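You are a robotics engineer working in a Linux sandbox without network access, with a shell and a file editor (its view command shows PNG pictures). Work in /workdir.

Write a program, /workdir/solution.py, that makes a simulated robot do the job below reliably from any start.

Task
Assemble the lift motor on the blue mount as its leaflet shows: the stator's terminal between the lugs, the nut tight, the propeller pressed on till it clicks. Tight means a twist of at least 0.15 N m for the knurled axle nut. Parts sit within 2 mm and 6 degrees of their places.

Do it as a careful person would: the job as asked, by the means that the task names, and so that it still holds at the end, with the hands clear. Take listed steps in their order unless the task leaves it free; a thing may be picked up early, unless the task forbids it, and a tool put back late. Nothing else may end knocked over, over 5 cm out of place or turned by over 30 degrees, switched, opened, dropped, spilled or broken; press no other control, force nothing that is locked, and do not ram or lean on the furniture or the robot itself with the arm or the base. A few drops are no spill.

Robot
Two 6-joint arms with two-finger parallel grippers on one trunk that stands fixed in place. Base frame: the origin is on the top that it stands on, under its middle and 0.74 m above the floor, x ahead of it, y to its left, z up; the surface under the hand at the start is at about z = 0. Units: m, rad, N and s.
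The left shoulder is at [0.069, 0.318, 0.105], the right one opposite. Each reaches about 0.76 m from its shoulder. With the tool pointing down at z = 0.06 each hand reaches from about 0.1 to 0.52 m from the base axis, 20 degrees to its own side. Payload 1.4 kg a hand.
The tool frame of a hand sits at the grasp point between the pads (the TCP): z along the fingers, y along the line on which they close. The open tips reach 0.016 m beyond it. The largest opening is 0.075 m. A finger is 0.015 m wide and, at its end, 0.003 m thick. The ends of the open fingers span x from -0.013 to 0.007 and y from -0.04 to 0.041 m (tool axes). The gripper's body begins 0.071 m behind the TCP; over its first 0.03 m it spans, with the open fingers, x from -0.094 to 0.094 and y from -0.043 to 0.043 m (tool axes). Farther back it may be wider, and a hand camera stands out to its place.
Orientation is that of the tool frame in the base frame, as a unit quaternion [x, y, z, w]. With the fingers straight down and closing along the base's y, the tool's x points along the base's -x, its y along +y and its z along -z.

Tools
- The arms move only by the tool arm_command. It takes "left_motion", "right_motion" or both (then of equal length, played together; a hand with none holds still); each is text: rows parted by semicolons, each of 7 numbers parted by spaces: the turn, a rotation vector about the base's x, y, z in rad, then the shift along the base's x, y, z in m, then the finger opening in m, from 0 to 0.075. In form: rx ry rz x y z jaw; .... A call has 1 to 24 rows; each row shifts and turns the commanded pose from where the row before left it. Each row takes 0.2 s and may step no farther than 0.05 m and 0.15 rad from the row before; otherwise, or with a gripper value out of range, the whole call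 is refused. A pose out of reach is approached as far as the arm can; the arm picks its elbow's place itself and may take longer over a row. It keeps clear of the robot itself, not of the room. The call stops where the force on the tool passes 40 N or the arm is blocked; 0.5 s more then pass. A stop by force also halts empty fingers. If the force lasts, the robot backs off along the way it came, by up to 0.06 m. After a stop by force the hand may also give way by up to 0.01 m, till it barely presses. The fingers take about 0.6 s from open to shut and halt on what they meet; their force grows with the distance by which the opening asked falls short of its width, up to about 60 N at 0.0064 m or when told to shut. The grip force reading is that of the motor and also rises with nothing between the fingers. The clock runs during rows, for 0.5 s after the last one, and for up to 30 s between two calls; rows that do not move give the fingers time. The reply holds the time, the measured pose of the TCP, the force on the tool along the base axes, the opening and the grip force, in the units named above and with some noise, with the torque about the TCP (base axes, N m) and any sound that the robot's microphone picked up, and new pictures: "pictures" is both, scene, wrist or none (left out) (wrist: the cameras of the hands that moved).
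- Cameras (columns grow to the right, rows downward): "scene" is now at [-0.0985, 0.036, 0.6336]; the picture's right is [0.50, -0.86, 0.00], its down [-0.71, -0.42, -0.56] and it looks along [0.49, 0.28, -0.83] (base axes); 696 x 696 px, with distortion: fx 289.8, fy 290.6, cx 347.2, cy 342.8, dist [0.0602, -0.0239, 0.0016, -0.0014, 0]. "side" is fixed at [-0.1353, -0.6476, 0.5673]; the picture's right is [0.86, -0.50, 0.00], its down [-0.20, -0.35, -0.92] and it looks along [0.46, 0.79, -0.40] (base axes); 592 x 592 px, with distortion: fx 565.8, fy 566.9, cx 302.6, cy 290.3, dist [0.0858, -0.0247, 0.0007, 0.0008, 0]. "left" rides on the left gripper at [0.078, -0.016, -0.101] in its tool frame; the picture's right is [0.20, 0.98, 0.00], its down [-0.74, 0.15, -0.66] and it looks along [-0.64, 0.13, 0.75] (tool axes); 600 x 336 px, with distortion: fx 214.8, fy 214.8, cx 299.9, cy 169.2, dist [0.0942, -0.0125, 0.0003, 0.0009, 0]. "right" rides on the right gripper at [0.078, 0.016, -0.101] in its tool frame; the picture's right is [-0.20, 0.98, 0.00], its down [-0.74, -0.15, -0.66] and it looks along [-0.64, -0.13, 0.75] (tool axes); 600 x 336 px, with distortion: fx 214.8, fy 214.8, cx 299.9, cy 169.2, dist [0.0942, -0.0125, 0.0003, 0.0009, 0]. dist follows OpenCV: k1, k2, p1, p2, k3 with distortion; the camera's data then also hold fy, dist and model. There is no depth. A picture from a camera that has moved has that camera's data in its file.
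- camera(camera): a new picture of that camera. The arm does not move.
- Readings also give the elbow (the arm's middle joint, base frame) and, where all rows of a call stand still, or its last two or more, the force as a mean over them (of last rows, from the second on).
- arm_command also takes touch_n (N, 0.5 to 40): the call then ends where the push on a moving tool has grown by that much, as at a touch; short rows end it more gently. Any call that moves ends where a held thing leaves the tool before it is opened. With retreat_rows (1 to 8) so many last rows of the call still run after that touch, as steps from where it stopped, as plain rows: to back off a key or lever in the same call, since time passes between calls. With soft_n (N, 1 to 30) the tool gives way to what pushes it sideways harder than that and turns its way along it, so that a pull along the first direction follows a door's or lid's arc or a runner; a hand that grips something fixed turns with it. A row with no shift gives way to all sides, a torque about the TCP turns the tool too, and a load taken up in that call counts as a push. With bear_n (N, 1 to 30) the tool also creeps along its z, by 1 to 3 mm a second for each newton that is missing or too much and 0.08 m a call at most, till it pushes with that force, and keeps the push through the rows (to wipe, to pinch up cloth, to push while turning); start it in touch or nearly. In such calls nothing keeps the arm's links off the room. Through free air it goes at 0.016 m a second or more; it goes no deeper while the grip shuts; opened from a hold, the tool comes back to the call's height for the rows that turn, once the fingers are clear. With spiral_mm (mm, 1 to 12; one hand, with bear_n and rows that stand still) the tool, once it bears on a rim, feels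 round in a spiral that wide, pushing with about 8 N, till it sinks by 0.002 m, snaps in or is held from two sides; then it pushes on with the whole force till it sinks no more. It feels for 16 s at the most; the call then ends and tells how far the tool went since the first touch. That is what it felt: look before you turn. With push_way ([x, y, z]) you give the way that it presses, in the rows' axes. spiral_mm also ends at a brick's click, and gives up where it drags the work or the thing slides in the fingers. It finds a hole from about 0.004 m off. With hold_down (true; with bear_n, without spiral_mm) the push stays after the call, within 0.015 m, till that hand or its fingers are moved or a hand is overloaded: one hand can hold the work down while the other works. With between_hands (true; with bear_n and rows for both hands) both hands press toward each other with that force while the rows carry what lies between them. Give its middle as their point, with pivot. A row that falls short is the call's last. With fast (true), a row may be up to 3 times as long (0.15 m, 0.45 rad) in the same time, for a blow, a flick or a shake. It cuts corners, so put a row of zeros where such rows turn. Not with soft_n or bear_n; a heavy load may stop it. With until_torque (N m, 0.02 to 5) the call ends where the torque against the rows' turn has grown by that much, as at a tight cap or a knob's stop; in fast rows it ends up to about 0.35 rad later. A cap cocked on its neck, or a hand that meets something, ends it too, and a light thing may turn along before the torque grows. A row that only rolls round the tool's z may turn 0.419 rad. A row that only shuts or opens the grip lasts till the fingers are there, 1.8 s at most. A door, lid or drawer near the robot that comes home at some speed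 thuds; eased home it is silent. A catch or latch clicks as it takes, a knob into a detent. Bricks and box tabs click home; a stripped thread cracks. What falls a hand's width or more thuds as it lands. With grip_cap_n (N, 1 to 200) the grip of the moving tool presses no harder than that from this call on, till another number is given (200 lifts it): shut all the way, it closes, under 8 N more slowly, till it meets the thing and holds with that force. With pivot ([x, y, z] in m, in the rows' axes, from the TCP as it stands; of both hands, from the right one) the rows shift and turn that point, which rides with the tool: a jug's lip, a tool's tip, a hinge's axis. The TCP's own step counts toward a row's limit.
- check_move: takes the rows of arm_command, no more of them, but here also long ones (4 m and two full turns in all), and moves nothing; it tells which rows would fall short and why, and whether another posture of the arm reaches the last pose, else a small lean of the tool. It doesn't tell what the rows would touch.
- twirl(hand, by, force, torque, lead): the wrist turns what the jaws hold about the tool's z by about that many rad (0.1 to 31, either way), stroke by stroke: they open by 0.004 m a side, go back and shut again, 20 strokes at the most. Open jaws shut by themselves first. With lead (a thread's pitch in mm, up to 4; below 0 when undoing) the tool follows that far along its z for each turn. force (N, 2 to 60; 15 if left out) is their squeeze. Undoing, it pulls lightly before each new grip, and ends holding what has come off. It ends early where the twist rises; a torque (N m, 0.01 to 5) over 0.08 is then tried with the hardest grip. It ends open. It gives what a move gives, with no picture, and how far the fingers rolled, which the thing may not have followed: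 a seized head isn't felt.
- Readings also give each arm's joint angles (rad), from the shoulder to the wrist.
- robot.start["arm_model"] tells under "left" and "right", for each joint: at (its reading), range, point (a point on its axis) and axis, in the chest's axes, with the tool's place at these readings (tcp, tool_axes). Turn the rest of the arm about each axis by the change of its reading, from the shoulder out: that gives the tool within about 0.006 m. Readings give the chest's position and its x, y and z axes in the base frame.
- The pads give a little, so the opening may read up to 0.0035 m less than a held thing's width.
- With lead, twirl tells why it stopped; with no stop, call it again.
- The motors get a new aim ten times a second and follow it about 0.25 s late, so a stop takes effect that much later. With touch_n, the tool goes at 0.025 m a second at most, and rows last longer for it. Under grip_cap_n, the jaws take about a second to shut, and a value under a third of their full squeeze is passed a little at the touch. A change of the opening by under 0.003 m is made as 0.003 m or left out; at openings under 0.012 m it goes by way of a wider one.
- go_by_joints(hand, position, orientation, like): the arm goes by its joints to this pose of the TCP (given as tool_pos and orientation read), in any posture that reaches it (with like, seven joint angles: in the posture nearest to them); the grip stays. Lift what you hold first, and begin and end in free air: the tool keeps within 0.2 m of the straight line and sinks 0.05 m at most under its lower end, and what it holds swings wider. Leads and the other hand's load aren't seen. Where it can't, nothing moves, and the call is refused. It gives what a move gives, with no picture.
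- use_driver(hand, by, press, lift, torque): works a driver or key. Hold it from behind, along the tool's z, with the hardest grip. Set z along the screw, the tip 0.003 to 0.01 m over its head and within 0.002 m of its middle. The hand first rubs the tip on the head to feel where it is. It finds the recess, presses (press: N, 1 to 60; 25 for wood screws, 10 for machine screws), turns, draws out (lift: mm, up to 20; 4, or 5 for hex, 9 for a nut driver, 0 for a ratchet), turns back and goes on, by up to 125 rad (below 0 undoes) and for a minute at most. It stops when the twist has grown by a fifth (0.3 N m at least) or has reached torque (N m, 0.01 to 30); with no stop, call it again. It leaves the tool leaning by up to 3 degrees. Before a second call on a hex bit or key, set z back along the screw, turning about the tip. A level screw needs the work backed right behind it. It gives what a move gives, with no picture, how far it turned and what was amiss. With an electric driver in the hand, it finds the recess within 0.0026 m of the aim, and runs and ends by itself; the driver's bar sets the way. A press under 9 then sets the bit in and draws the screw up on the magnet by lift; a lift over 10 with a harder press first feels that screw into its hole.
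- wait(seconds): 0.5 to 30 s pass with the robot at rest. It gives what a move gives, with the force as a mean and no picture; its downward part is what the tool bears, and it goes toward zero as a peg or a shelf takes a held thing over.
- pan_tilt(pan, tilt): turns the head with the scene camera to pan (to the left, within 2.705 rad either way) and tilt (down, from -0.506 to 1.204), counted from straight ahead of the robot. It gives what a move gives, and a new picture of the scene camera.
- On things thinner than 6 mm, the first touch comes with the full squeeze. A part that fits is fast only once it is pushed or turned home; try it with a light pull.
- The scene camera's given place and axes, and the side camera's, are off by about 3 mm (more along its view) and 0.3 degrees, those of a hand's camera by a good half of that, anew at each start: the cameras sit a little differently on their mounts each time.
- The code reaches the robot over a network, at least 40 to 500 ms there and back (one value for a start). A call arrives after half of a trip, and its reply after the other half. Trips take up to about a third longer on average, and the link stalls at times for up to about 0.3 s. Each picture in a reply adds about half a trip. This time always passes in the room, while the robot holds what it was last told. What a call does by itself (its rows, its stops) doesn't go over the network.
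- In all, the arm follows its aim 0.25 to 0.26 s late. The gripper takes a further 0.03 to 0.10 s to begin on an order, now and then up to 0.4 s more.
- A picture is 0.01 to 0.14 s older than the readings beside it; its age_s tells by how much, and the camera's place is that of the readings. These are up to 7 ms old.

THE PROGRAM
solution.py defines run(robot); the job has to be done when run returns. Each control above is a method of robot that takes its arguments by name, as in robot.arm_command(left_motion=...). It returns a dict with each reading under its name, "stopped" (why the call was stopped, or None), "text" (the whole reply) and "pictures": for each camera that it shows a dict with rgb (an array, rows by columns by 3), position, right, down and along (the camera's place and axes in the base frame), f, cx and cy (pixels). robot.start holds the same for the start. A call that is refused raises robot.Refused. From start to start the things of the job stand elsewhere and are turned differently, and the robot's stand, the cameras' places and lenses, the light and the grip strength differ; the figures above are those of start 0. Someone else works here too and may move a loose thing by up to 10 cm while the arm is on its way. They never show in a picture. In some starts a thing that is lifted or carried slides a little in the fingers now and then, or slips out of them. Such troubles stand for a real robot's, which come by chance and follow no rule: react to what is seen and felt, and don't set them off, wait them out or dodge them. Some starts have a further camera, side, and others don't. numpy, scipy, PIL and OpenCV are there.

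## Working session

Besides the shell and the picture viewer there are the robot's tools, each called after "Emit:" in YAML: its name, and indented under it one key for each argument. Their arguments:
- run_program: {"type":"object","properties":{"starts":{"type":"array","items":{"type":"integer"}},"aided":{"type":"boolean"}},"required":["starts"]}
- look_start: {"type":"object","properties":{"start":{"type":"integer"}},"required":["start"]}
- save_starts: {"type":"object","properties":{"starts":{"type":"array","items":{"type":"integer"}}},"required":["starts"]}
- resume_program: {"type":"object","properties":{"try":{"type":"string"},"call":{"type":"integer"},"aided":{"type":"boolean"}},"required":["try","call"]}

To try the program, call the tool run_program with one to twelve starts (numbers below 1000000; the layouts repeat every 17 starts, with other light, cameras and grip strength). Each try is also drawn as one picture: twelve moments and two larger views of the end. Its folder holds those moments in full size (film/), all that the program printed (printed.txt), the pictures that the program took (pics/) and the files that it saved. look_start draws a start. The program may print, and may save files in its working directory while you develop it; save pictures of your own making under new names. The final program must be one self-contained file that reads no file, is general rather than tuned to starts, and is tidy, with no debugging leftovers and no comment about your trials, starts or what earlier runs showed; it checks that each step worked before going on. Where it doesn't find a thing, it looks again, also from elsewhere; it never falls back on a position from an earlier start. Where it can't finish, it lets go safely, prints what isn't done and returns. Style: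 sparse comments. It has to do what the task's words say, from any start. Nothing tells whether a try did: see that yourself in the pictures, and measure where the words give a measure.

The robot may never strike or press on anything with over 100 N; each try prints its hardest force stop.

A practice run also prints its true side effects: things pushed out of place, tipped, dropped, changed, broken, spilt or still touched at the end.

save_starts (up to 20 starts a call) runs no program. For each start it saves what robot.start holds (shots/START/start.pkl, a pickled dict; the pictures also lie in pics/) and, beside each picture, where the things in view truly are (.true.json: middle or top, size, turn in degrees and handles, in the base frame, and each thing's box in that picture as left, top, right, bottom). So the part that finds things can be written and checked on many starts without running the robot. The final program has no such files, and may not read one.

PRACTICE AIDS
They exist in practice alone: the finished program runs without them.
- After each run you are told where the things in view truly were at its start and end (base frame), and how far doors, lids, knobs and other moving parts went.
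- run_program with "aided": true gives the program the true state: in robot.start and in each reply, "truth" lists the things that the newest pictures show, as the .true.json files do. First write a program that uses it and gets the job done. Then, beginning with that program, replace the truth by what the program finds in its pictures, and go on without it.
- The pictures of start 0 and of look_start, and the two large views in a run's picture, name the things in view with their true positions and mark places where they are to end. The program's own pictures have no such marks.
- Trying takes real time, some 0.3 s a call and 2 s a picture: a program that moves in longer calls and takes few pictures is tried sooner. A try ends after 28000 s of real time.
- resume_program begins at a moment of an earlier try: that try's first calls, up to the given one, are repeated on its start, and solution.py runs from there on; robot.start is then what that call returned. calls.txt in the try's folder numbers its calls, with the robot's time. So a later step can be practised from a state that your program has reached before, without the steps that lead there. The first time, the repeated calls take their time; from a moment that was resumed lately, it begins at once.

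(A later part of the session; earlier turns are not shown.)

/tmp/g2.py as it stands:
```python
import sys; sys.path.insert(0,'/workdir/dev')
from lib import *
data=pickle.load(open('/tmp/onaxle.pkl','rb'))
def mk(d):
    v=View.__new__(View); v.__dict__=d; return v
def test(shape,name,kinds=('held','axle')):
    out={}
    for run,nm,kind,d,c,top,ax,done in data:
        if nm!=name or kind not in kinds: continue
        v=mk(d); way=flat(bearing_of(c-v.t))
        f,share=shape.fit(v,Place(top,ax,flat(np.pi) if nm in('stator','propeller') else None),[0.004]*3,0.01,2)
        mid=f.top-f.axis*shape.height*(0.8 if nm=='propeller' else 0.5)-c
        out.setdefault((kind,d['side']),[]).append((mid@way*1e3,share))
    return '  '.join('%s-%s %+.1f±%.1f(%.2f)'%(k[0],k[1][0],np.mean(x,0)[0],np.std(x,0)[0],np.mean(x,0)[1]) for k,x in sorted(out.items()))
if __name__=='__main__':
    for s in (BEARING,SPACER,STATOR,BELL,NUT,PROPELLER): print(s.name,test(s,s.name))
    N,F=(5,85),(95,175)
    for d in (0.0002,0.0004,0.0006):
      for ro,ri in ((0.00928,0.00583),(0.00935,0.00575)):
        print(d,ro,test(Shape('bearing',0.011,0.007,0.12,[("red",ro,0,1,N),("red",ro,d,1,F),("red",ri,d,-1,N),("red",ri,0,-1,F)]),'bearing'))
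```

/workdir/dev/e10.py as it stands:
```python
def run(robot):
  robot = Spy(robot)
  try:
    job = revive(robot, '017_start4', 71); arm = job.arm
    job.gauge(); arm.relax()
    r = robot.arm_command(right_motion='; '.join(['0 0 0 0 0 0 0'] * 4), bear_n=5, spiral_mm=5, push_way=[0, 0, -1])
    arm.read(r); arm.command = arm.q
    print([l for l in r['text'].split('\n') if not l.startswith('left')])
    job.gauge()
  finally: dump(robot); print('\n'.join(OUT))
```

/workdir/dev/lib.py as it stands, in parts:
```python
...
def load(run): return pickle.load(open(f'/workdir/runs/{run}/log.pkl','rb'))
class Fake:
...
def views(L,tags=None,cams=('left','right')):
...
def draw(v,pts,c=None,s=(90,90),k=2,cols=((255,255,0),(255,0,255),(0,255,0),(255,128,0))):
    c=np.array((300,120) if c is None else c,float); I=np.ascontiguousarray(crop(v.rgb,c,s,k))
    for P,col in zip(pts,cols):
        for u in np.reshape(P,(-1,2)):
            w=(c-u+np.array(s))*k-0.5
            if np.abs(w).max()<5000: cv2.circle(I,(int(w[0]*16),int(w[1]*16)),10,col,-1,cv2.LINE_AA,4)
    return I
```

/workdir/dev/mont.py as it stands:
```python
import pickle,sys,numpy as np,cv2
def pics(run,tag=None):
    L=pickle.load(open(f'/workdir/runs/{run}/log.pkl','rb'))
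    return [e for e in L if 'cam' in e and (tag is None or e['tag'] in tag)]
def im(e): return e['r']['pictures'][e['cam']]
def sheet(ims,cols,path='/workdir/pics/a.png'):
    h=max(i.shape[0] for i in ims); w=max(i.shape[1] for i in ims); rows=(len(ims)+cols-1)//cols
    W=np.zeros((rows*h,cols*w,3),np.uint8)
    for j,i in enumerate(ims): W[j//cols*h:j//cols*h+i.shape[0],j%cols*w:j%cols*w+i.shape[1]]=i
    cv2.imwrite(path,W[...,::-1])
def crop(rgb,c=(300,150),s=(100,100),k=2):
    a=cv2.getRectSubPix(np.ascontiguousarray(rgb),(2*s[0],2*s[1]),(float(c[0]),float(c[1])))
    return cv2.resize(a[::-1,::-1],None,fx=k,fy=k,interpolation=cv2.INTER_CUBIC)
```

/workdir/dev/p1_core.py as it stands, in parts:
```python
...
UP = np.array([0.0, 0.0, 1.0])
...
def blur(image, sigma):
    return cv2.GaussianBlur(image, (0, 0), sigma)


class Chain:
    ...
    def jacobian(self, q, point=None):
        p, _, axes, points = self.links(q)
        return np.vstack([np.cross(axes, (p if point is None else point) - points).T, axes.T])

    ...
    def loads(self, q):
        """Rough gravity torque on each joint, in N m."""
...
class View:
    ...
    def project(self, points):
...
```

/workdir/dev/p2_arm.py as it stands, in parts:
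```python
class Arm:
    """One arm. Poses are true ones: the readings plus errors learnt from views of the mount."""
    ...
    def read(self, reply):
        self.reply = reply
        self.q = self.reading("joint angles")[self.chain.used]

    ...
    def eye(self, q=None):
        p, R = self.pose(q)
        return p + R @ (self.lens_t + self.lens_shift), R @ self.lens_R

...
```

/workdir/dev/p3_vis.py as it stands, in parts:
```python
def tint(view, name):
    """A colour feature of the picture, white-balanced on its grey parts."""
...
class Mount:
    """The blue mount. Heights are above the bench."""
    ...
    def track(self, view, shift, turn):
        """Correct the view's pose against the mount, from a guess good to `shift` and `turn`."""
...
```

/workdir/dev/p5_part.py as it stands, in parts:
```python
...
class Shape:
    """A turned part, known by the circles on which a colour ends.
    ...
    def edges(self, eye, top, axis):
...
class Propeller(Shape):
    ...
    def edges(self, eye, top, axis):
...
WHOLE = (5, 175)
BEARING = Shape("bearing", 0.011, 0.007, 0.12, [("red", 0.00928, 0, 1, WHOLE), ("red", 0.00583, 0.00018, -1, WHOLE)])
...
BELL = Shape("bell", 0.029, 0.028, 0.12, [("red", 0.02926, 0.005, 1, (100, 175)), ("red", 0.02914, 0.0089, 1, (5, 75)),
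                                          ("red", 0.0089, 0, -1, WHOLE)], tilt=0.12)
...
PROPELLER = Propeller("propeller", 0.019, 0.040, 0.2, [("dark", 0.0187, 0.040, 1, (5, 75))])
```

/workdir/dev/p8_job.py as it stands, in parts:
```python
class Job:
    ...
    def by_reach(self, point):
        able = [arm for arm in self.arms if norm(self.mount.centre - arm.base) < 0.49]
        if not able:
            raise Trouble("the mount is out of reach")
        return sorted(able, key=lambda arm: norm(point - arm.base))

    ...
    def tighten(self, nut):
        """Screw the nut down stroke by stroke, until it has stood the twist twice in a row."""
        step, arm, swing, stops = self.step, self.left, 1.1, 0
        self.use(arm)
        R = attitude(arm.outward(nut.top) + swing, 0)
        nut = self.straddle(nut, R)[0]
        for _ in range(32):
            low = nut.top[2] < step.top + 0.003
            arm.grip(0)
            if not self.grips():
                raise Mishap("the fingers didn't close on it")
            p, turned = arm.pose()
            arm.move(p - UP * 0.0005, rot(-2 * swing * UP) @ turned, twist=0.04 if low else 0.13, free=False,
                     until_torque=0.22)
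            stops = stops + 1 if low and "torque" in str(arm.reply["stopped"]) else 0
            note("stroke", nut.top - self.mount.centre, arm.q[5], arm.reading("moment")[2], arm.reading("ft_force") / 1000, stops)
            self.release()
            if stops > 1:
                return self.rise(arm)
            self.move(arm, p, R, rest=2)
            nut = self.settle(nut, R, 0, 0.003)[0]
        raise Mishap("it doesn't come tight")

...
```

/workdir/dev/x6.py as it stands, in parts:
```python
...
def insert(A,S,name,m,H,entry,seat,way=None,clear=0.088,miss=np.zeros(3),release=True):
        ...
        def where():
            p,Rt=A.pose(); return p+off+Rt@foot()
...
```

View /workdir/pics/a.png

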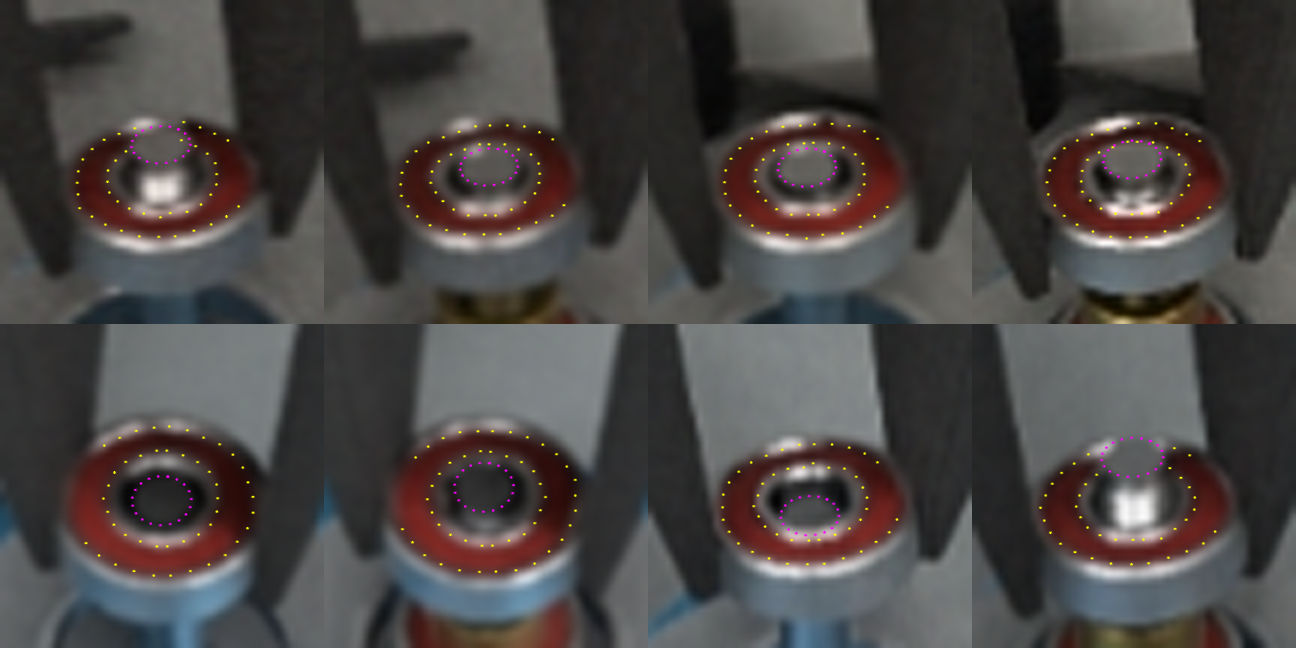

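```bash
cd /workdir/dev; cat > /tmp/g4.py <<'E'
import sys; sys.path.insert(0,'/tmp')
from g2 import *
import lib
for c0 in (None,1.0,0.5,0.3):
    for run,nm,kind,d,c,top,ax,done in data:
        v=mk(d); tint(v,'light'); r,g,b=np.moveaxis(blur(v.cache['rgb'],0.6),2,0); lv=(r+g+b)/3
        v.cache['red']=(r-(g+b)/2) if c0 is None else (r-(g+b)/2)/(lv+c0)*(0.45+c0)
    print(c0,test(BEARING,'bearing'),'\n   ',test(BELL,'bell'))
for run,nm,kind,d,c,top,ax,done in data: d['cache'].pop('red')
for cs in ([("red",0.00928,0,1,WHOLE)],[("red", 0.00583, 0.00018, -1, WHOLE)],[("red",0.00928,0,1,(50,130)),("red", 0.00583, 0.00018, -1, (50,130))],[("red",0.00928,0,1,(5,45)),("red",0.00928,0,1,(135,175)),("red", 0.00583, 0.00018, -1, (5,45)),("red", 0.00583, 0.00018, -1, (135,175))]):
    print(test(Shape('bearing',0.011,0.007,0.12,cs),'bearing'))
E
python /tmp/g4.py
```

```text
None axle-l -0.4±0.1(0.80)  axle-r -0.4±0.5(0.79)  held-l -0.1±0.2(0.95)  held-r +0.9±0.3(0.95) 
    axle-l +0.9±0.2(0.75)  axle-r +1.4±0.1(0.93)  held-l +0.6±0.2(0.87)  held-r +0.6±0.2(0.83)
1.0 axle-l -0.3±0.2(0.79)  axle-r -0.4±0.4(0.80)  held-l -0.1±0.3(0.92)  held-r +0.9±0.2(0.92) 
    axle-l +1.1±0.2(0.69)  axle-r +1.5±0.2(0.74)  held-l +0.8±0.3(0.80)  held-r +0.8±0.2(0.75)
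0.5 axle-l -0.3±0.2(0.79)  axle-r -0.3±0.4(0.79)  held-l -0.1±0.3(0.85)  held-r +1.0±0.3(0.88) 
    axle-l +1.0±0.0(0.68)  axle-r +1.2±0.2(0.62)  held-l +0.8±0.2(0.72)  held-r +0.7±0.3(0.61)
0.3 axle-l -0.3±0.2(0.78)  axle-r -0.2±0.3(0.77)  held-l -0.0±0.3(0.81)  held-r +1.1±0.3(0.84) 
    axle-l +1.0±0.1(0.65)  axle-r +1.1±0.2(0.57)  held-l +0.7±0.2(0.66)  held-r +0.4±0.3(0.58)
axle-l -0.4±0.2(0.83)  axle-r -0.3±0.4(0.78)  held-l -0.2±0.2(0.96)  held-r +1.1±0.2(0.95)
axle-l +0.0±0.1(0.77)  axle-r -0.1±0.1(0.81)  held-l +0.1±0.4(0.96)  held-r +0.7±0.2(0.94)
axle-l -0.2±0.1(0.99)  axle-r -0.2±0.4(0.97)  held-l +0.1±0.2(0.97)  held-r +1.0±0.3(0.98)
axle-l -0.3±0.1(0.68)  axle-r -0.2±0.2(0.65)  held-l -0.3±0.2(0.96)  held-r +0.8±0.1(0.89)
```

```bash
cd /workdir/dev; cat > /tmp/s1.py <<'E'
import sys; sys.path.insert(0,'/workdir/dev')
from lib import *
ims=[]
for run,idx in (('017_start10',[188,183]),('017_start5',[412,416,403]),('017_start4',[543])):
    L=load(run); arms,V=views(L)
    for v in V:
        if v.i in idx:
            M=Mount(*L[v.i]['mount']); ok=M.track(v,0.004,0.015); print(run,v.i,v.support,v.t-M.centre)
            pts=[v.debug[0]]
            if L[v.i]['done']==6:
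                top=M.centre+UP*0.099 if 'exam' in v.tag else None
                if top is not None: pts.append(np.concatenate([v.project(top+p) for _,p,_,_ in PROPELLER.edges(v.t,top,UP)]))
            ims.append(draw(v,pts,(300,120),(110,110),2))
sheet(ims,3)
E
python /tmp/s1.py
```

```text
017_start10 183 61 [-0.087 -0.076  0.132]
017_start10 188 21 [-0.087 -0.073  0.164]
017_start5 403 66 [-0.064 -0.05   0.202]
017_start5 412 73 [-0.062 -0.052  0.239]
017_start5 416 78 [-0.065 -0.051  0.227]
017_start4 543 56 [-0.09   0.031  0.226]
```

View /workdir/pics/a.png

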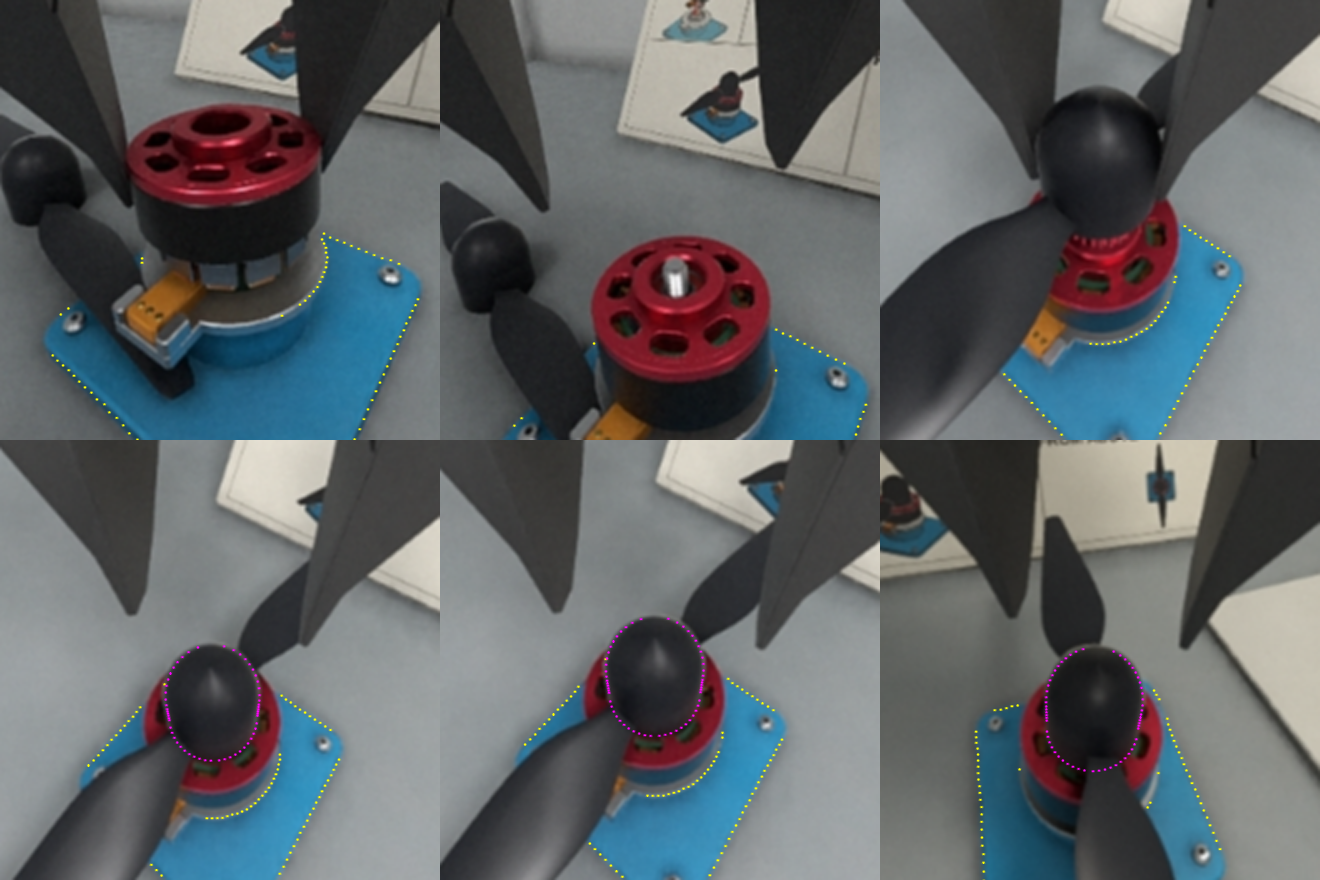

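```bash
cd /workdir/dev; cat > /tmp/d5.py <<'E'
import sys; sys.path.insert(0,'/workdir/dev')
from lib import *
np.set_printoptions(precision=1)
seqs=[]
for run in '017_start4 017_start5 017_start10 017_start7 015_start1 015_start2'.split():
    L=load(run); arms={s:Arm(Fake(L[0]['r']),s) for s in ('left','right')}
    for s,A in arms.items():
        seq=[];prev=A.q;cprev=A.q
        for i,e in enumerate(L):
            if e.get('side')!=s: continue
            A.read(e['r'])
            if e['r']['stopped'] or 'out of reach' in e['r']['text']: seq.append(None); prev=cprev=A.q; continue
            cs=np.r_[[cprev],e['cmd']]; d=np.diff(cs,axis=0); cprev=cs[-1]
            sign=np.array([np.sign(d[np.abs(d[:,j])>1e-3,j][-1]) if (np.abs(d[:,j])>1e-3).any() else 0 for j in range(6)])
            ok=(sign*(A.q-prev)>0.003)&(np.abs(d[-1]).max()<1e-9); prev=A.q
            if any(k in e['tag'] for k in ('sink','press','grip','relax','carry<place','release','enter')) or e['tag'].endswith(':tighten') and 'until_torque' in e['kw'] or e.get('goal') is None: continue
            if len(e['cmd'])>24: continue
            seq.append((np.linalg.inv(A.chain.jacobian(A.q)),A.chain.loads(A.q),sign,ok,cs[-1]-A.q,e['goal']-A.q,'nudge' in e['tag']))
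        if len(seq)>40: seqs.append((run+s[0],seq))
def band(W,k3=0): return np.array([0.005,0.004+0.0027*abs(W[1]),0.019*(1-k3)+k3*0.0055*abs(W[2]),0.0125,0.0098,0.012])
def replay(sb=0.003,sp=0.002,sr=0.004,ss=0.15,qb=0.0007,qp=0,noise=(4,6,7,5,4,8),k3=0,show=False):
    R=[];O=[]
    for name,seq in seqs:
        P0=np.diag(np.r_[[sp]*3,[sr]*3,[sb]*6,[ss]*6]**2); P=P0.copy(); x=np.r_[np.zeros(12),np.ones(6)]; Q=np.diag(np.r_[[qp]*3,[0]*3,[qb]*6,[0.003]*6]**2)
        for it in seq:
            if it is None: x[:6]=0; P[:6]=P0[:6]; P[:,:6]=P0[:,:6]; continue
            Ji,W,sign,ok,y,old,n=it
            H=np.c_[Ji,np.eye(6),np.diag(sign*band(W,k3))]; r=y-H@x
            R.append(np.where(ok,r,np.nan)); O.append(np.where(ok,old,np.nan))
            H=H[ok]; K=P@H.T@np.linalg.inv(H@P@H.T+np.diag((np.array(noise)[ok]*1e-3)**2)); x=x+K@np.clip(r[ok],-0.025,0.025); P=P-K@H@P+Q
        if show: print(name,x[:6]*1e3,x[6:12]*1e3,x[12:]*10)
    f=lambda A:np.nanmean(np.abs(A),0)*1e3
    return f(R),f(O)
print(replay(show=True))
for kw in (dict(sp=0,sr=0,qb=0.002),dict(qb=0.0003),dict(qb=0.0015),dict(sb=0.006),dict(ss=0.3),dict(k3=1),dict(qp=0.0002),dict(sr=0)): print(kw,replay(**kw)[0])
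E
python /tmp/d5.py; cat > /tmp/g5.py <<'E'
import sys; sys.path.insert(0,'/tmp')
from g2 import *
print(test(PROPELLER,'propeller'))
for run,nm,kind,d,c,top,ax,done in data:
    v=mk(d); tint(v,'light'); v.cache['dark']=-np.minimum(blur(v.cache['rgb'],0.6).max(2),0.9)
print(test(PROPELLER,'propeller'))
for c in (0.15,0.1): PROPELLER.contrast=c; print(test(PROPELLER,'propeller'))
E
python /tmp/g5.py
```

```text
017_start4l [ 0.2 -0.2  2.5  2.3  1.3 -4.5] [ -1.8  -2.8   6.9  -8.1  -1.9 -11.5] [10.7  9.1  8.7  8.1 11.4 11.4]
017_start4r [ 1.4  0.   0.7 -1.7 -3.7 -1.2] [-2.  -5.1  5.3 -4.  -3.2 -1.6] [ 9.7  8.8  8.7 11.4  9.5  9.7]
017_start5l [-1.3  1.1 -1.8  2.3 -1.  -2.2] [  4.8   3.4 -14.8   8.9  -0.3   2.8] [ 7.6  9.   8.3  9.1  9.1 10. ]
017_start10r [ 0.9  0.2  2.7  0.3 -5.7  0.2] [  1.2  -1.1   7.  -10.9  -3.7   1.4] [ 8.4  9.4  8.7 12.4  9.   8.2]
017_start7l [-0.  -0.6 -0.1  1.3 -4.4 -3.7] [-0.8  4.5 -6.5  6.2 -1.3  0.7] [12.3  9.8  8.1  8.3 10.7 11.5]
015_start1l [ 1.1  0.4  0.2  0.8 -2.9 -8.2] [  0.9  -0.7  -1.7   0.    0.3 -10.4] [ 9.6  9.2  7.8  8.8  9.5 13.3]
015_start1r [ 0.2 -0.1 -0.6 -0.   0.8  0.2] [ 2.5 -5.  -3.8 -0.9 -1.5  0.9] [8.  9.4 8.6 9.8 9.7 9.7]
015_start2l [ 1.7 -0.7  0.8  2.7 -2.3 -3.6] [ -2.1  -1.8   0.1   1.4  -3.2 -13.5] [10.6  9.9  8.3  8.2 10.4 11.1]
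(array([3.1, 4.1, 6.3, 4.4, 3.1, 5.7]), array([3.2, 5.5, 6.9, 4.8, 4.8, 6. ]))
{'sp': 0, 'sr': 0, 'qb': 0.002} [3.2 4.2 6.4 4.4 3.3 5.9]
{'qb': 0.0003} [3.1 4.1 6.4 4.5 3.  5.8]
{'qb': 0.0015} [3.1 4.2 6.3 4.3 3.2 5.8]
{'sb': 0.006} [3.1 4.2 6.3 4.4 3.1 5.7]
{'ss': 0.3} [3.  4.2 6.3 4.3 3.1 5.7]
{'k3': 1} [3.1 4.1 6.4 4.4 3.1 5.7]
{'qp': 0.0002} [3.  4.1 6.1 4.2 3.1 5.6]
{'sr': 0} [3.1 4.1 6.3 4.3 3.1 5.7]
axle-l +0.6±0.9(0.39)  held-l -0.6±1.0(0.36)
axle-l +0.3±0.9(0.45)  held-l -0.6±0.8(0.50)
axle-l +0.3±0.9(0.49)  held-l -0.4±0.8(0.51)
axle-l +0.3±1.0(0.51)  held-l -0.4±0.8(0.54)
```

```bash
cd /workdir && ls dev && wc -l dev/*.py && cat dev/mk.sh dev/final.sh
```

```text
ba.py
base0.py
base1.py
dbg.py
e1.py
e10.py
e2.py
e3.py
e4.py
e5.py
e6.py
e7.py
e8.py
e9.py
final.sh
kin.py
lib.py
mk.sh
mont.py
p1_core.py
p2_arm.py
p3_vis.py
p4_cal.py
p5_part.py
p6_spot.py
p7_plan.py
p8_job.py
plot.py
rv.py
start8_0.pkl
summ.py
vis0.py
x6.py
    55 dev/ba.py
    38 dev/base0.py
    62 dev/base1.py
    48 dev/dbg.py
    18 dev/e1.py
    10 dev/e10.py
    24 dev/e2.py
    16 dev/e3.py
    41 dev/e4.py
    88 dev/e5.py
   118 dev/e6.py
    15 dev/e7.py
    32 dev/e8.py
    35 dev/e9.py
    32 dev/kin.py
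    28 dev/lib.py
    13 dev/mont.py
   177 dev/p1_core.py
   194 dev/p2_arm.py
   150 dev/p3_vis.py
    29 dev/p4_cal.py
   158 dev/p5_part.py
   103 dev/p6_spot.py
   112 dev/p7_plan.py
   607 dev/p8_job.py
    13 dev/plot.py
    20 dev/rv.py
    16 dev/summ.py
    27 dev/vis0.py
    95 dev/x6.py
  2374 total
#!/bin/sh
cd /workdir/dev; cat p[0-9]*.py dbg.py "$@" > ../solution.py; python -m py_compile ../solution.py; rm -rf ../__pycache__
#!/bin/sh
cd /workdir/dev; cat p[0-9]*.py | grep -vE '^\s*note\(|# debug$|view\.debug' > ../solution.py; python -m py_compile ../solution.py; rm -rf ../__pycache__; awk 'length>120{print FILENAME": "FNR" long"}' ../solution.py; wc -l ../solution.py
```

```bash
cd /workdir && cat dev/p1_core.py dev/p2_arm.py
```

```text
"""Assemble the lift motor: bearing, spacer, bearing, stator, bell, nut, propeller."""
import functools
from contextlib import suppress

import cv2
import numpy as np
from scipy.ndimage import map_coordinates, uniform_filter1d
from scipy.optimize import least_squares
from scipy.spatial.transform import Rotation

UP = np.array([0.0, 0.0, 1.0])
DOWN = np.diag([-1.0, 1.0, -1.0])
OPEN = 0.075
norm = np.linalg.norm
# A finger's corners in tool axes, with y counted outward from its pad.
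FINGER = np.array([(x, y, z) for z, back, thick in ((0.0165, -0.004, 0.003), (-0.015, -0.022, 0.010),
                                                    (-0.052, -0.042, 0.027), (-0.075, -0.06, 0.027))
                   for x in (0.0075, back) for y in (0, thick)])
# The underside of the gripper's body, and the camera.
HAND = np.array([(x, y, -0.071) for x in np.linspace(-0.094, 0.02, 5) for y in (-0.043, 0, 0.043)]
                + [(x, y, z) for x, z in ((0.06, -0.09), (0.094, -0.085), (0.11, -0.105)) for y in (-0.035, 0, 0.035)])


class Mishap(Exception):
    """Something went wrong that is worth another try."""


class Trouble(Exception):
    """The job can't go on."""


def rot(vector):
    return cv2.Rodrigues(np.asarray(vector, float))[0]


def rotvec(matrix):
    return Rotation.from_matrix(matrix).as_rotvec()


def wrap(angle, period=2 * np.pi):
    return (angle + period / 2) % period - period / 2


def flat(angle):
    return np.stack([np.cos(angle), np.sin(angle), 0 * angle], -1)


def bearing_of(vector):
    return np.arctan2(vector[1], vector[0])


def attitude(heading, pitch):
    """Tool axes: the camera faces `heading` and the fingers lean that way by `pitch`."""
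    return rot(heading * UP) @ rot([0, -pitch, 0]) @ DOWN


def heading_of(R):
    return bearing_of(np.cross(R[:, 1], UP))


def tilted(axis):
    """The least turn that takes the vertical to this axis."""
    return rot(np.cross(UP, axis) / np.sinc(np.arccos(min(axis[2], 1.0)) / np.pi))


def fingers(gap):
    return [(FINGER + [0, gap / 2, 0]) * [1, side, 1] for side in (1, -1)]


def hand_points(gap):
    return np.concatenate([HAND] + [np.linspace(finger[:-4], finger[4:], 4).reshape(-1, 3) for finger in fingers(gap)])


def sample(image, uv):
    if image.ndim == 3:
        return np.stack([sample(layer, uv) for layer in np.moveaxis(image, 2, 0)], -1)
    return map_coordinates(image, [uv[..., 1], uv[..., 0]], order=1, mode="nearest")


def blur(image, sigma):
    return cv2.GaussianBlur(image, (0, 0), sigma)


class Chain:
    """Kinematics of one arm."""

    def __init__(self, start, side):
        model = start["arm_model"][side]
        self.used = [i for i, axis in enumerate(model["axis"]) if norm(axis) > 0.5]
        chest = np.array(start["chest position"])
        self.at = np.array(model["at"])[self.used]
        self.limits = np.array(model["range"])[self.used]
        self.points = np.array(model["point"])[self.used] + chest
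        axes = np.array(model["axis"])[self.used]
        self.axes = axes / norm(axes, axis=1)[:, None]
        self.tcp = np.array(model["tcp"]) + chest
        self.tool = Rotation.from_matrix(np.array(model["tool_axes"]).T).as_matrix()

    def links(self, q):
        R, t, axes, points = np.eye(3), np.zeros(3), [], []
        for axis, point, angle in zip(self.axes, self.points, q - self.at):
            axes.append(R @ axis)
            points.append(R @ point + t)
            R = R @ rot(axis * angle)
            t = points[-1] - R @ point
        return R @ self.tcp + t, R @ self.tool, np.array(axes), np.array(points)

    def pose(self, q):
        return self.links(q)[:2]

    def jacobian(self, q, point=None):
        p, _, axes, points = self.links(q)
        return np.vstack([np.cross(axes, (p if point is None else point) - points).T, axes.T])

    def solve(self, p, R, q):
        for _ in range(30):
            here, turned, axes, points = self.links(q)
            miss = np.r_[p - here, rotvec(R @ turned.T)]
            if np.abs(miss).max() < 3e-5:
                return q
            J = np.vstack([np.cross(axes, here - points).T, axes.T])
            step = np.linalg.solve(J.T @ J + 1e-5 * np.eye(6), J.T @ miss)
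            q = q + step * min(1.0, 0.5 / np.abs(step).max())
        return None

    def loads(self, q):
        """Rough gravity torque on each joint, in N m."""
        p, _, axes, points = self.links(q)
        masses = [(2, 1.4, (points[1] + points[2]) / 2), (3, 1.0, (points[2] + 2 * points[3]) / 3),
                  (5, 0.9, (points[5] + p) / 2 + (points[5] - p) * 0.4)]
        torque = np.zeros(6)
        for n, mass, centre in masses:
            torque[:n] += (np.cross(centre - points[:n], -9.81 * mass * UP) * axes[:n]).sum(1)
        return torque


class View:
    """A picture and the camera that took it."""

    def __init__(self, picture):
        self.rgb = picture["rgb"]
        self.t = np.array(picture["position"], float)
        axes = np.array([picture["right"], picture["down"], picture["along"]]).T
        self.R = Rotation.from_matrix(axes).as_matrix()
        self.K = np.array([[picture["f"], 0, picture["cx"]],
                           [0, picture.get("fy", picture["f"]), picture["cy"]], [0, 0, 1]])
        self.dist = np.array(picture.get("dist", np.zeros(5)), float)
        self.hidden = np.zeros(self.rgb.shape[:2], np.float32)
        self.cache = {}

    def project(self, points):
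        local = (np.asarray(points) - self.t) @ self.R
        depth = np.maximum(local[..., 2], 1e-3)
        x, y = local[..., 0] / depth, local[..., 1] / depth
        r2 = np.minimum(x * x + y * y, 3.0)
        k1, k2, p1, p2, k3 = self.dist
        gain = 1 + r2 * (k1 + r2 * (k2 + r2 * k3))
        u = x * gain + 2 * p1 * x * y + p2 * (r2 + 2 * x * x)
        v = y * gain + p1 * (r2 + 2 * y * y) + 2 * p2 * x * y
        return np.stack([u * self.K[0, 0] + self.K[0, 2], v * self.K[1, 1] + self.K[1, 2]], -1)

    def rays(self, uv):
        plain = cv2.undistortPoints(np.array(uv, float).reshape(-1, 1, 2), self.K, self.dist).reshape(-1, 2)
        return np.c_[plain, np.ones(len(plain))] @ self.R.T

    def ground(self, uv, z):
        rays = self.rays(uv)
        return self.t + rays * ((z - self.t[2]) / np.minimum(rays[:, 2:], -1e-3))

    def shows(self, uv, margin=4):
        height, width = self.rgb.shape[:2]
        return ((uv[..., 0] > margin) & (uv[..., 0] < width - 1 - margin) & (uv[..., 1] > margin)
                & (uv[..., 1] < height - 1 - margin) & (sample(self.hidden, uv) < 0.5))

    def hide(self, points):
        """Mark the outline of a convex body as hiding what lies behind it."""
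        cv2.fillConvexPoly(self.hidden, cv2.convexHull(self.project(points).round().astype(np.int32)), 1.0)


class Arm:
    """One arm. Poses are true ones: the readings plus errors learnt from views of the mount."""
    # Six joint offsets, the sag of three joints under load, and a shift of the whole arm.
    ERROR_SPREAD = np.array([0.04] * 6 + [0.002, 0.003, 0.008] + [0.004, 0.004, 0.001])
    STIFFNESS = np.array([80, 80, 80, 10, 10, 10])

    def __init__(self, robot, side):
        self.robot, self.side = robot, side
        self.chain = Chain(robot.start, side)
        self.base = self.chain.points[0] * [1, 1, 0]
        self.read(robot.start)
        self.jaw = OPEN
        self.command = self.q
        self.bias = np.zeros(6)
        self.errors = np.zeros(12)
        self.sightings = []
        self.lens_shift = np.zeros(3)
        self.middle = 0.0
        self.heard = ""
        view = View(robot.start["pictures"][side])
        self.lens_R = self.chain.tool.T @ view.R
        self.lens_t = self.chain.tool.T @ (view.t - self.chain.tcp)

    def reading(self, name):
        return np.array(self.reply[f"{self.side}_{name}"])

    def read(self, reply):
        self.reply = reply
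        self.q = self.reading("joint angles")[self.chain.used]

    @property
    def gap(self):
        return float(self.reading("finger_gap"))

    def bent(self, q):
        return q + self.errors[:6] + np.r_[0, self.errors[6:9], 0, 0] * self.chain.loads(q)

    def pose(self, q=None):
        p, R = self.chain.pose(self.bent(self.q if q is None else q))
        return p + self.errors[9:], R

    def eye(self, q=None):
        p, R = self.pose(q)
        return p + R @ (self.lens_t + self.lens_shift), R @ self.lens_R

    def tool(self, view):
        """The tool's pose that goes with a view's."""
        R = view.R @ self.lens_R.T
        return view.t - R @ (self.lens_t + self.lens_shift), R

    def learn(self, view, point, weight):
        """Fit the errors to one more view. `weight` tells how well its pose is known, taken about `point`."""
        self.sightings.append((view.q, view.t, view.R, point, weight))

        def residuals(errors):
            self.errors, misses = errors, []
            for q, t, R, pivot, weight in self.sightings:
                eye, axes = self.eye(q)
                turn = axes @ R.T
                misses.append(weight @ np.r_[eye + turn @ (pivot - t) - pivot, rotvec(turn)])
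            return np.concatenate(misses)

        self.errors = refine(residuals, self.errors, np.zeros(12), self.ERROR_SPREAD, 1.0, robust=False)[0]

    def outward(self, p):
        return bearing_of(p - self.base)

    def solve(self, p, R, seed=None):
        """Motor angles for a true pose, or None if it is out of reach."""
        if seed is None:
            seed = self.chain.at.copy()
            seed[0] += self.chain.axes[0, 2] * wrap(self.outward(p) - self.outward(self.chain.tcp))
            seed[5] = self.chain.axes[5, 2] * wrap(heading_of(R) - self.outward(p))
        true = self.chain.solve(p - self.errors[9:], R, seed)
        if true is None:
            return None
        q = true - (self.bent(true) - true)
        return q if self.slack(q) > 0 else None

    def slack(self, q):
        low, high = self.chain.limits.T
        return min((q - low).min() - 0.05, (high - q).min() - 0.05, q[2] - 0.25)

    def lean(self, p, R, seed=None):
        """Like solve, but lets the fingers lean outward as far as it takes."""
        axis = np.cross(flat(self.outward(p)), UP)
        for angle in np.arange(0, 1.0, 0.04):
            q = self.solve(p, rot(axis * angle) @ R, seed)
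            if q is not None:
                return q
        raise Mishap(f"the {self.side} arm can't reach {p.round(3)}")

    def band(self, q):
        """How far each joint trails its command through friction."""
        shoulder = 0.009 + 0.0022 * abs(self.chain.loads(q)[1])
        return np.array([0.0045, shoulder, 0.020, 0.013, 0.013, 0.012])

    def send(self, commands, **options):
        rows = []
        p0, R0 = self.chain.pose(self.command)
        for command in commands:
            p1, R1 = self.chain.pose(command)
            turn, shift = rotvec(R1 @ R0.T), p1 - p0
            n = int(max(norm(turn) / 0.148, norm(shift) / 0.049)) + 1
            rows += [" ".join(f"{v:.6f}" for v in [*turn / n, *shift / n, self.jaw])] * n
            p0, R0 = p1, R1
        for i in range(0, len(rows), 24):
            self.read(self.robot.arm_command(**{self.side + "_motion": "; ".join(rows[i:i + 24])}, **options))
            self.heard += str(self.reply.get("heard", ""))
            if self.reply["stopped"] or "out of reach" in self.reply["text"]:
                self.command = self.q
                return False
        self.command = commands[-1]
        return True

    def follow(self, path, rest=1, free=True, **options):
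        """Run through motor angles, leading each joint by its friction."""
        start = last = self.q
        lead = np.clip((self.command - start - self.bias) / self.band(start), -1, 1)
        commands = []
        for q in path:
            lead = np.where(np.abs(q - last) > 4e-4, np.sign(q - last), lead * 0.5)
            commands.append(q + self.bias + lead * self.band(q))
            last = q
        done = self.send(commands + commands[-1:] * rest, **options)
        if done and free and np.abs(last - self.q).max() < 0.05:
            moved = (np.abs(lead) == 1) & (lead * (self.q - start) > -0.002)
            self.bias += np.where(moved, np.clip(last - self.q, -0.02, 0.02) * 0.6, 0)
        return done

    def line(self, p, R, step, twist):
        """Motor angles along a path that curves round the arm's base."""
        p0, R0 = self.pose()
        a0, a1 = self.outward(p0), self.outward(p)
        r0, r1 = norm((p0 - self.base)[:2]), norm((p - self.base)[:2])
        rolls, tilts = [], []
        for angle, axes in ((a0, R0), (a1, R)):
            heading = heading_of(axes)
            rolls.append(wrap(heading - angle))
            tilts.append(rotvec(rot(-heading * UP) @ axes @ DOWN))
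        swing = wrap(a1 - a0)
        length = norm([swing * (r0 + r1) / 2, r1 - r0, p[2] - p0[2]])
        turn = abs(swing + rolls[1] - rolls[0]) + norm(tilts[1] - tilts[0])
        n = int(max(length / step, turn / twist)) + 1
        path, q = [], self.q
        for s in np.arange(1, n + 1) / n:
            angle = a0 + s * swing
            point = self.base + flat(angle) * (r0 + s * (r1 - r0)) + UP * (p0[2] + s * (p[2] - p0[2]))
            heading = angle + rolls[0] + s * (rolls[1] - rolls[0])
            q = self.lean(point, rot(heading * UP) @ rot(tilts[0] + s * (tilts[1] - tilts[0])) @ DOWN, q)
            path.append(q)
        return path

    def move(self, p, R, step=0.03, twist=0.13, **options):
        return self.follow(self.line(np.asarray(p, float), R, step, twist), **options)

    def levers(self, point):
        """How far a point of the tool moves for each joint's turn."""
        return self.chain.jacobian(self.bent(self.q), point - self.errors[9:])[:3]

    def nudge(self, point, shift):
        """Shift a point of the tool a little, with few joints: the wrist's are the finest."""
        level = abs(shift[2]) < 0.002
        joints, step = [3, 4] if level else [1, 3, 4], np.zeros(6)
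        step[joints] = np.linalg.solve(self.levers(point)[:len(joints), joints], shift[:len(joints)])
        return self.follow([self.q + step], rest=2)

    def press(self, point, force):
        """Push straight down at a point of the tool."""
        give = -self.levers(point)[2] / self.STIFFNESS
        return self.follow([self.q + give * f for f in np.linspace(max(force - 6, 1), force, 3)], rest=2, free=False)

    def relax(self):
        self.send([self.q + self.bias] * 2)

    def grip(self, opening):
        self.jaw = float(np.clip(opening, 0, OPEN))
        self.send([self.command] * 2)

    def look(self):
        view = View(self.robot.camera(camera=self.side)["pictures"][self.side])
        tool_R = view.R @ self.lens_R.T
        self.q = view.q = self.chain.solve(view.t - tool_R @ self.lens_t, tool_R, self.q)
        return self.mask(view)

    def mask(self, view):
        view.t, view.R = self.lens_t + self.lens_shift, self.lens_R
        palm = np.array([(x, y, z) for x in (0.01, -0.05) for y in (-0.045, 0.045) for z in (-0.06, -0.1)])
        for body in fingers(self.gap) + [palm]:
            view.hide(body)
        view.t, view.R = self.eye(view.q)
        return view
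```

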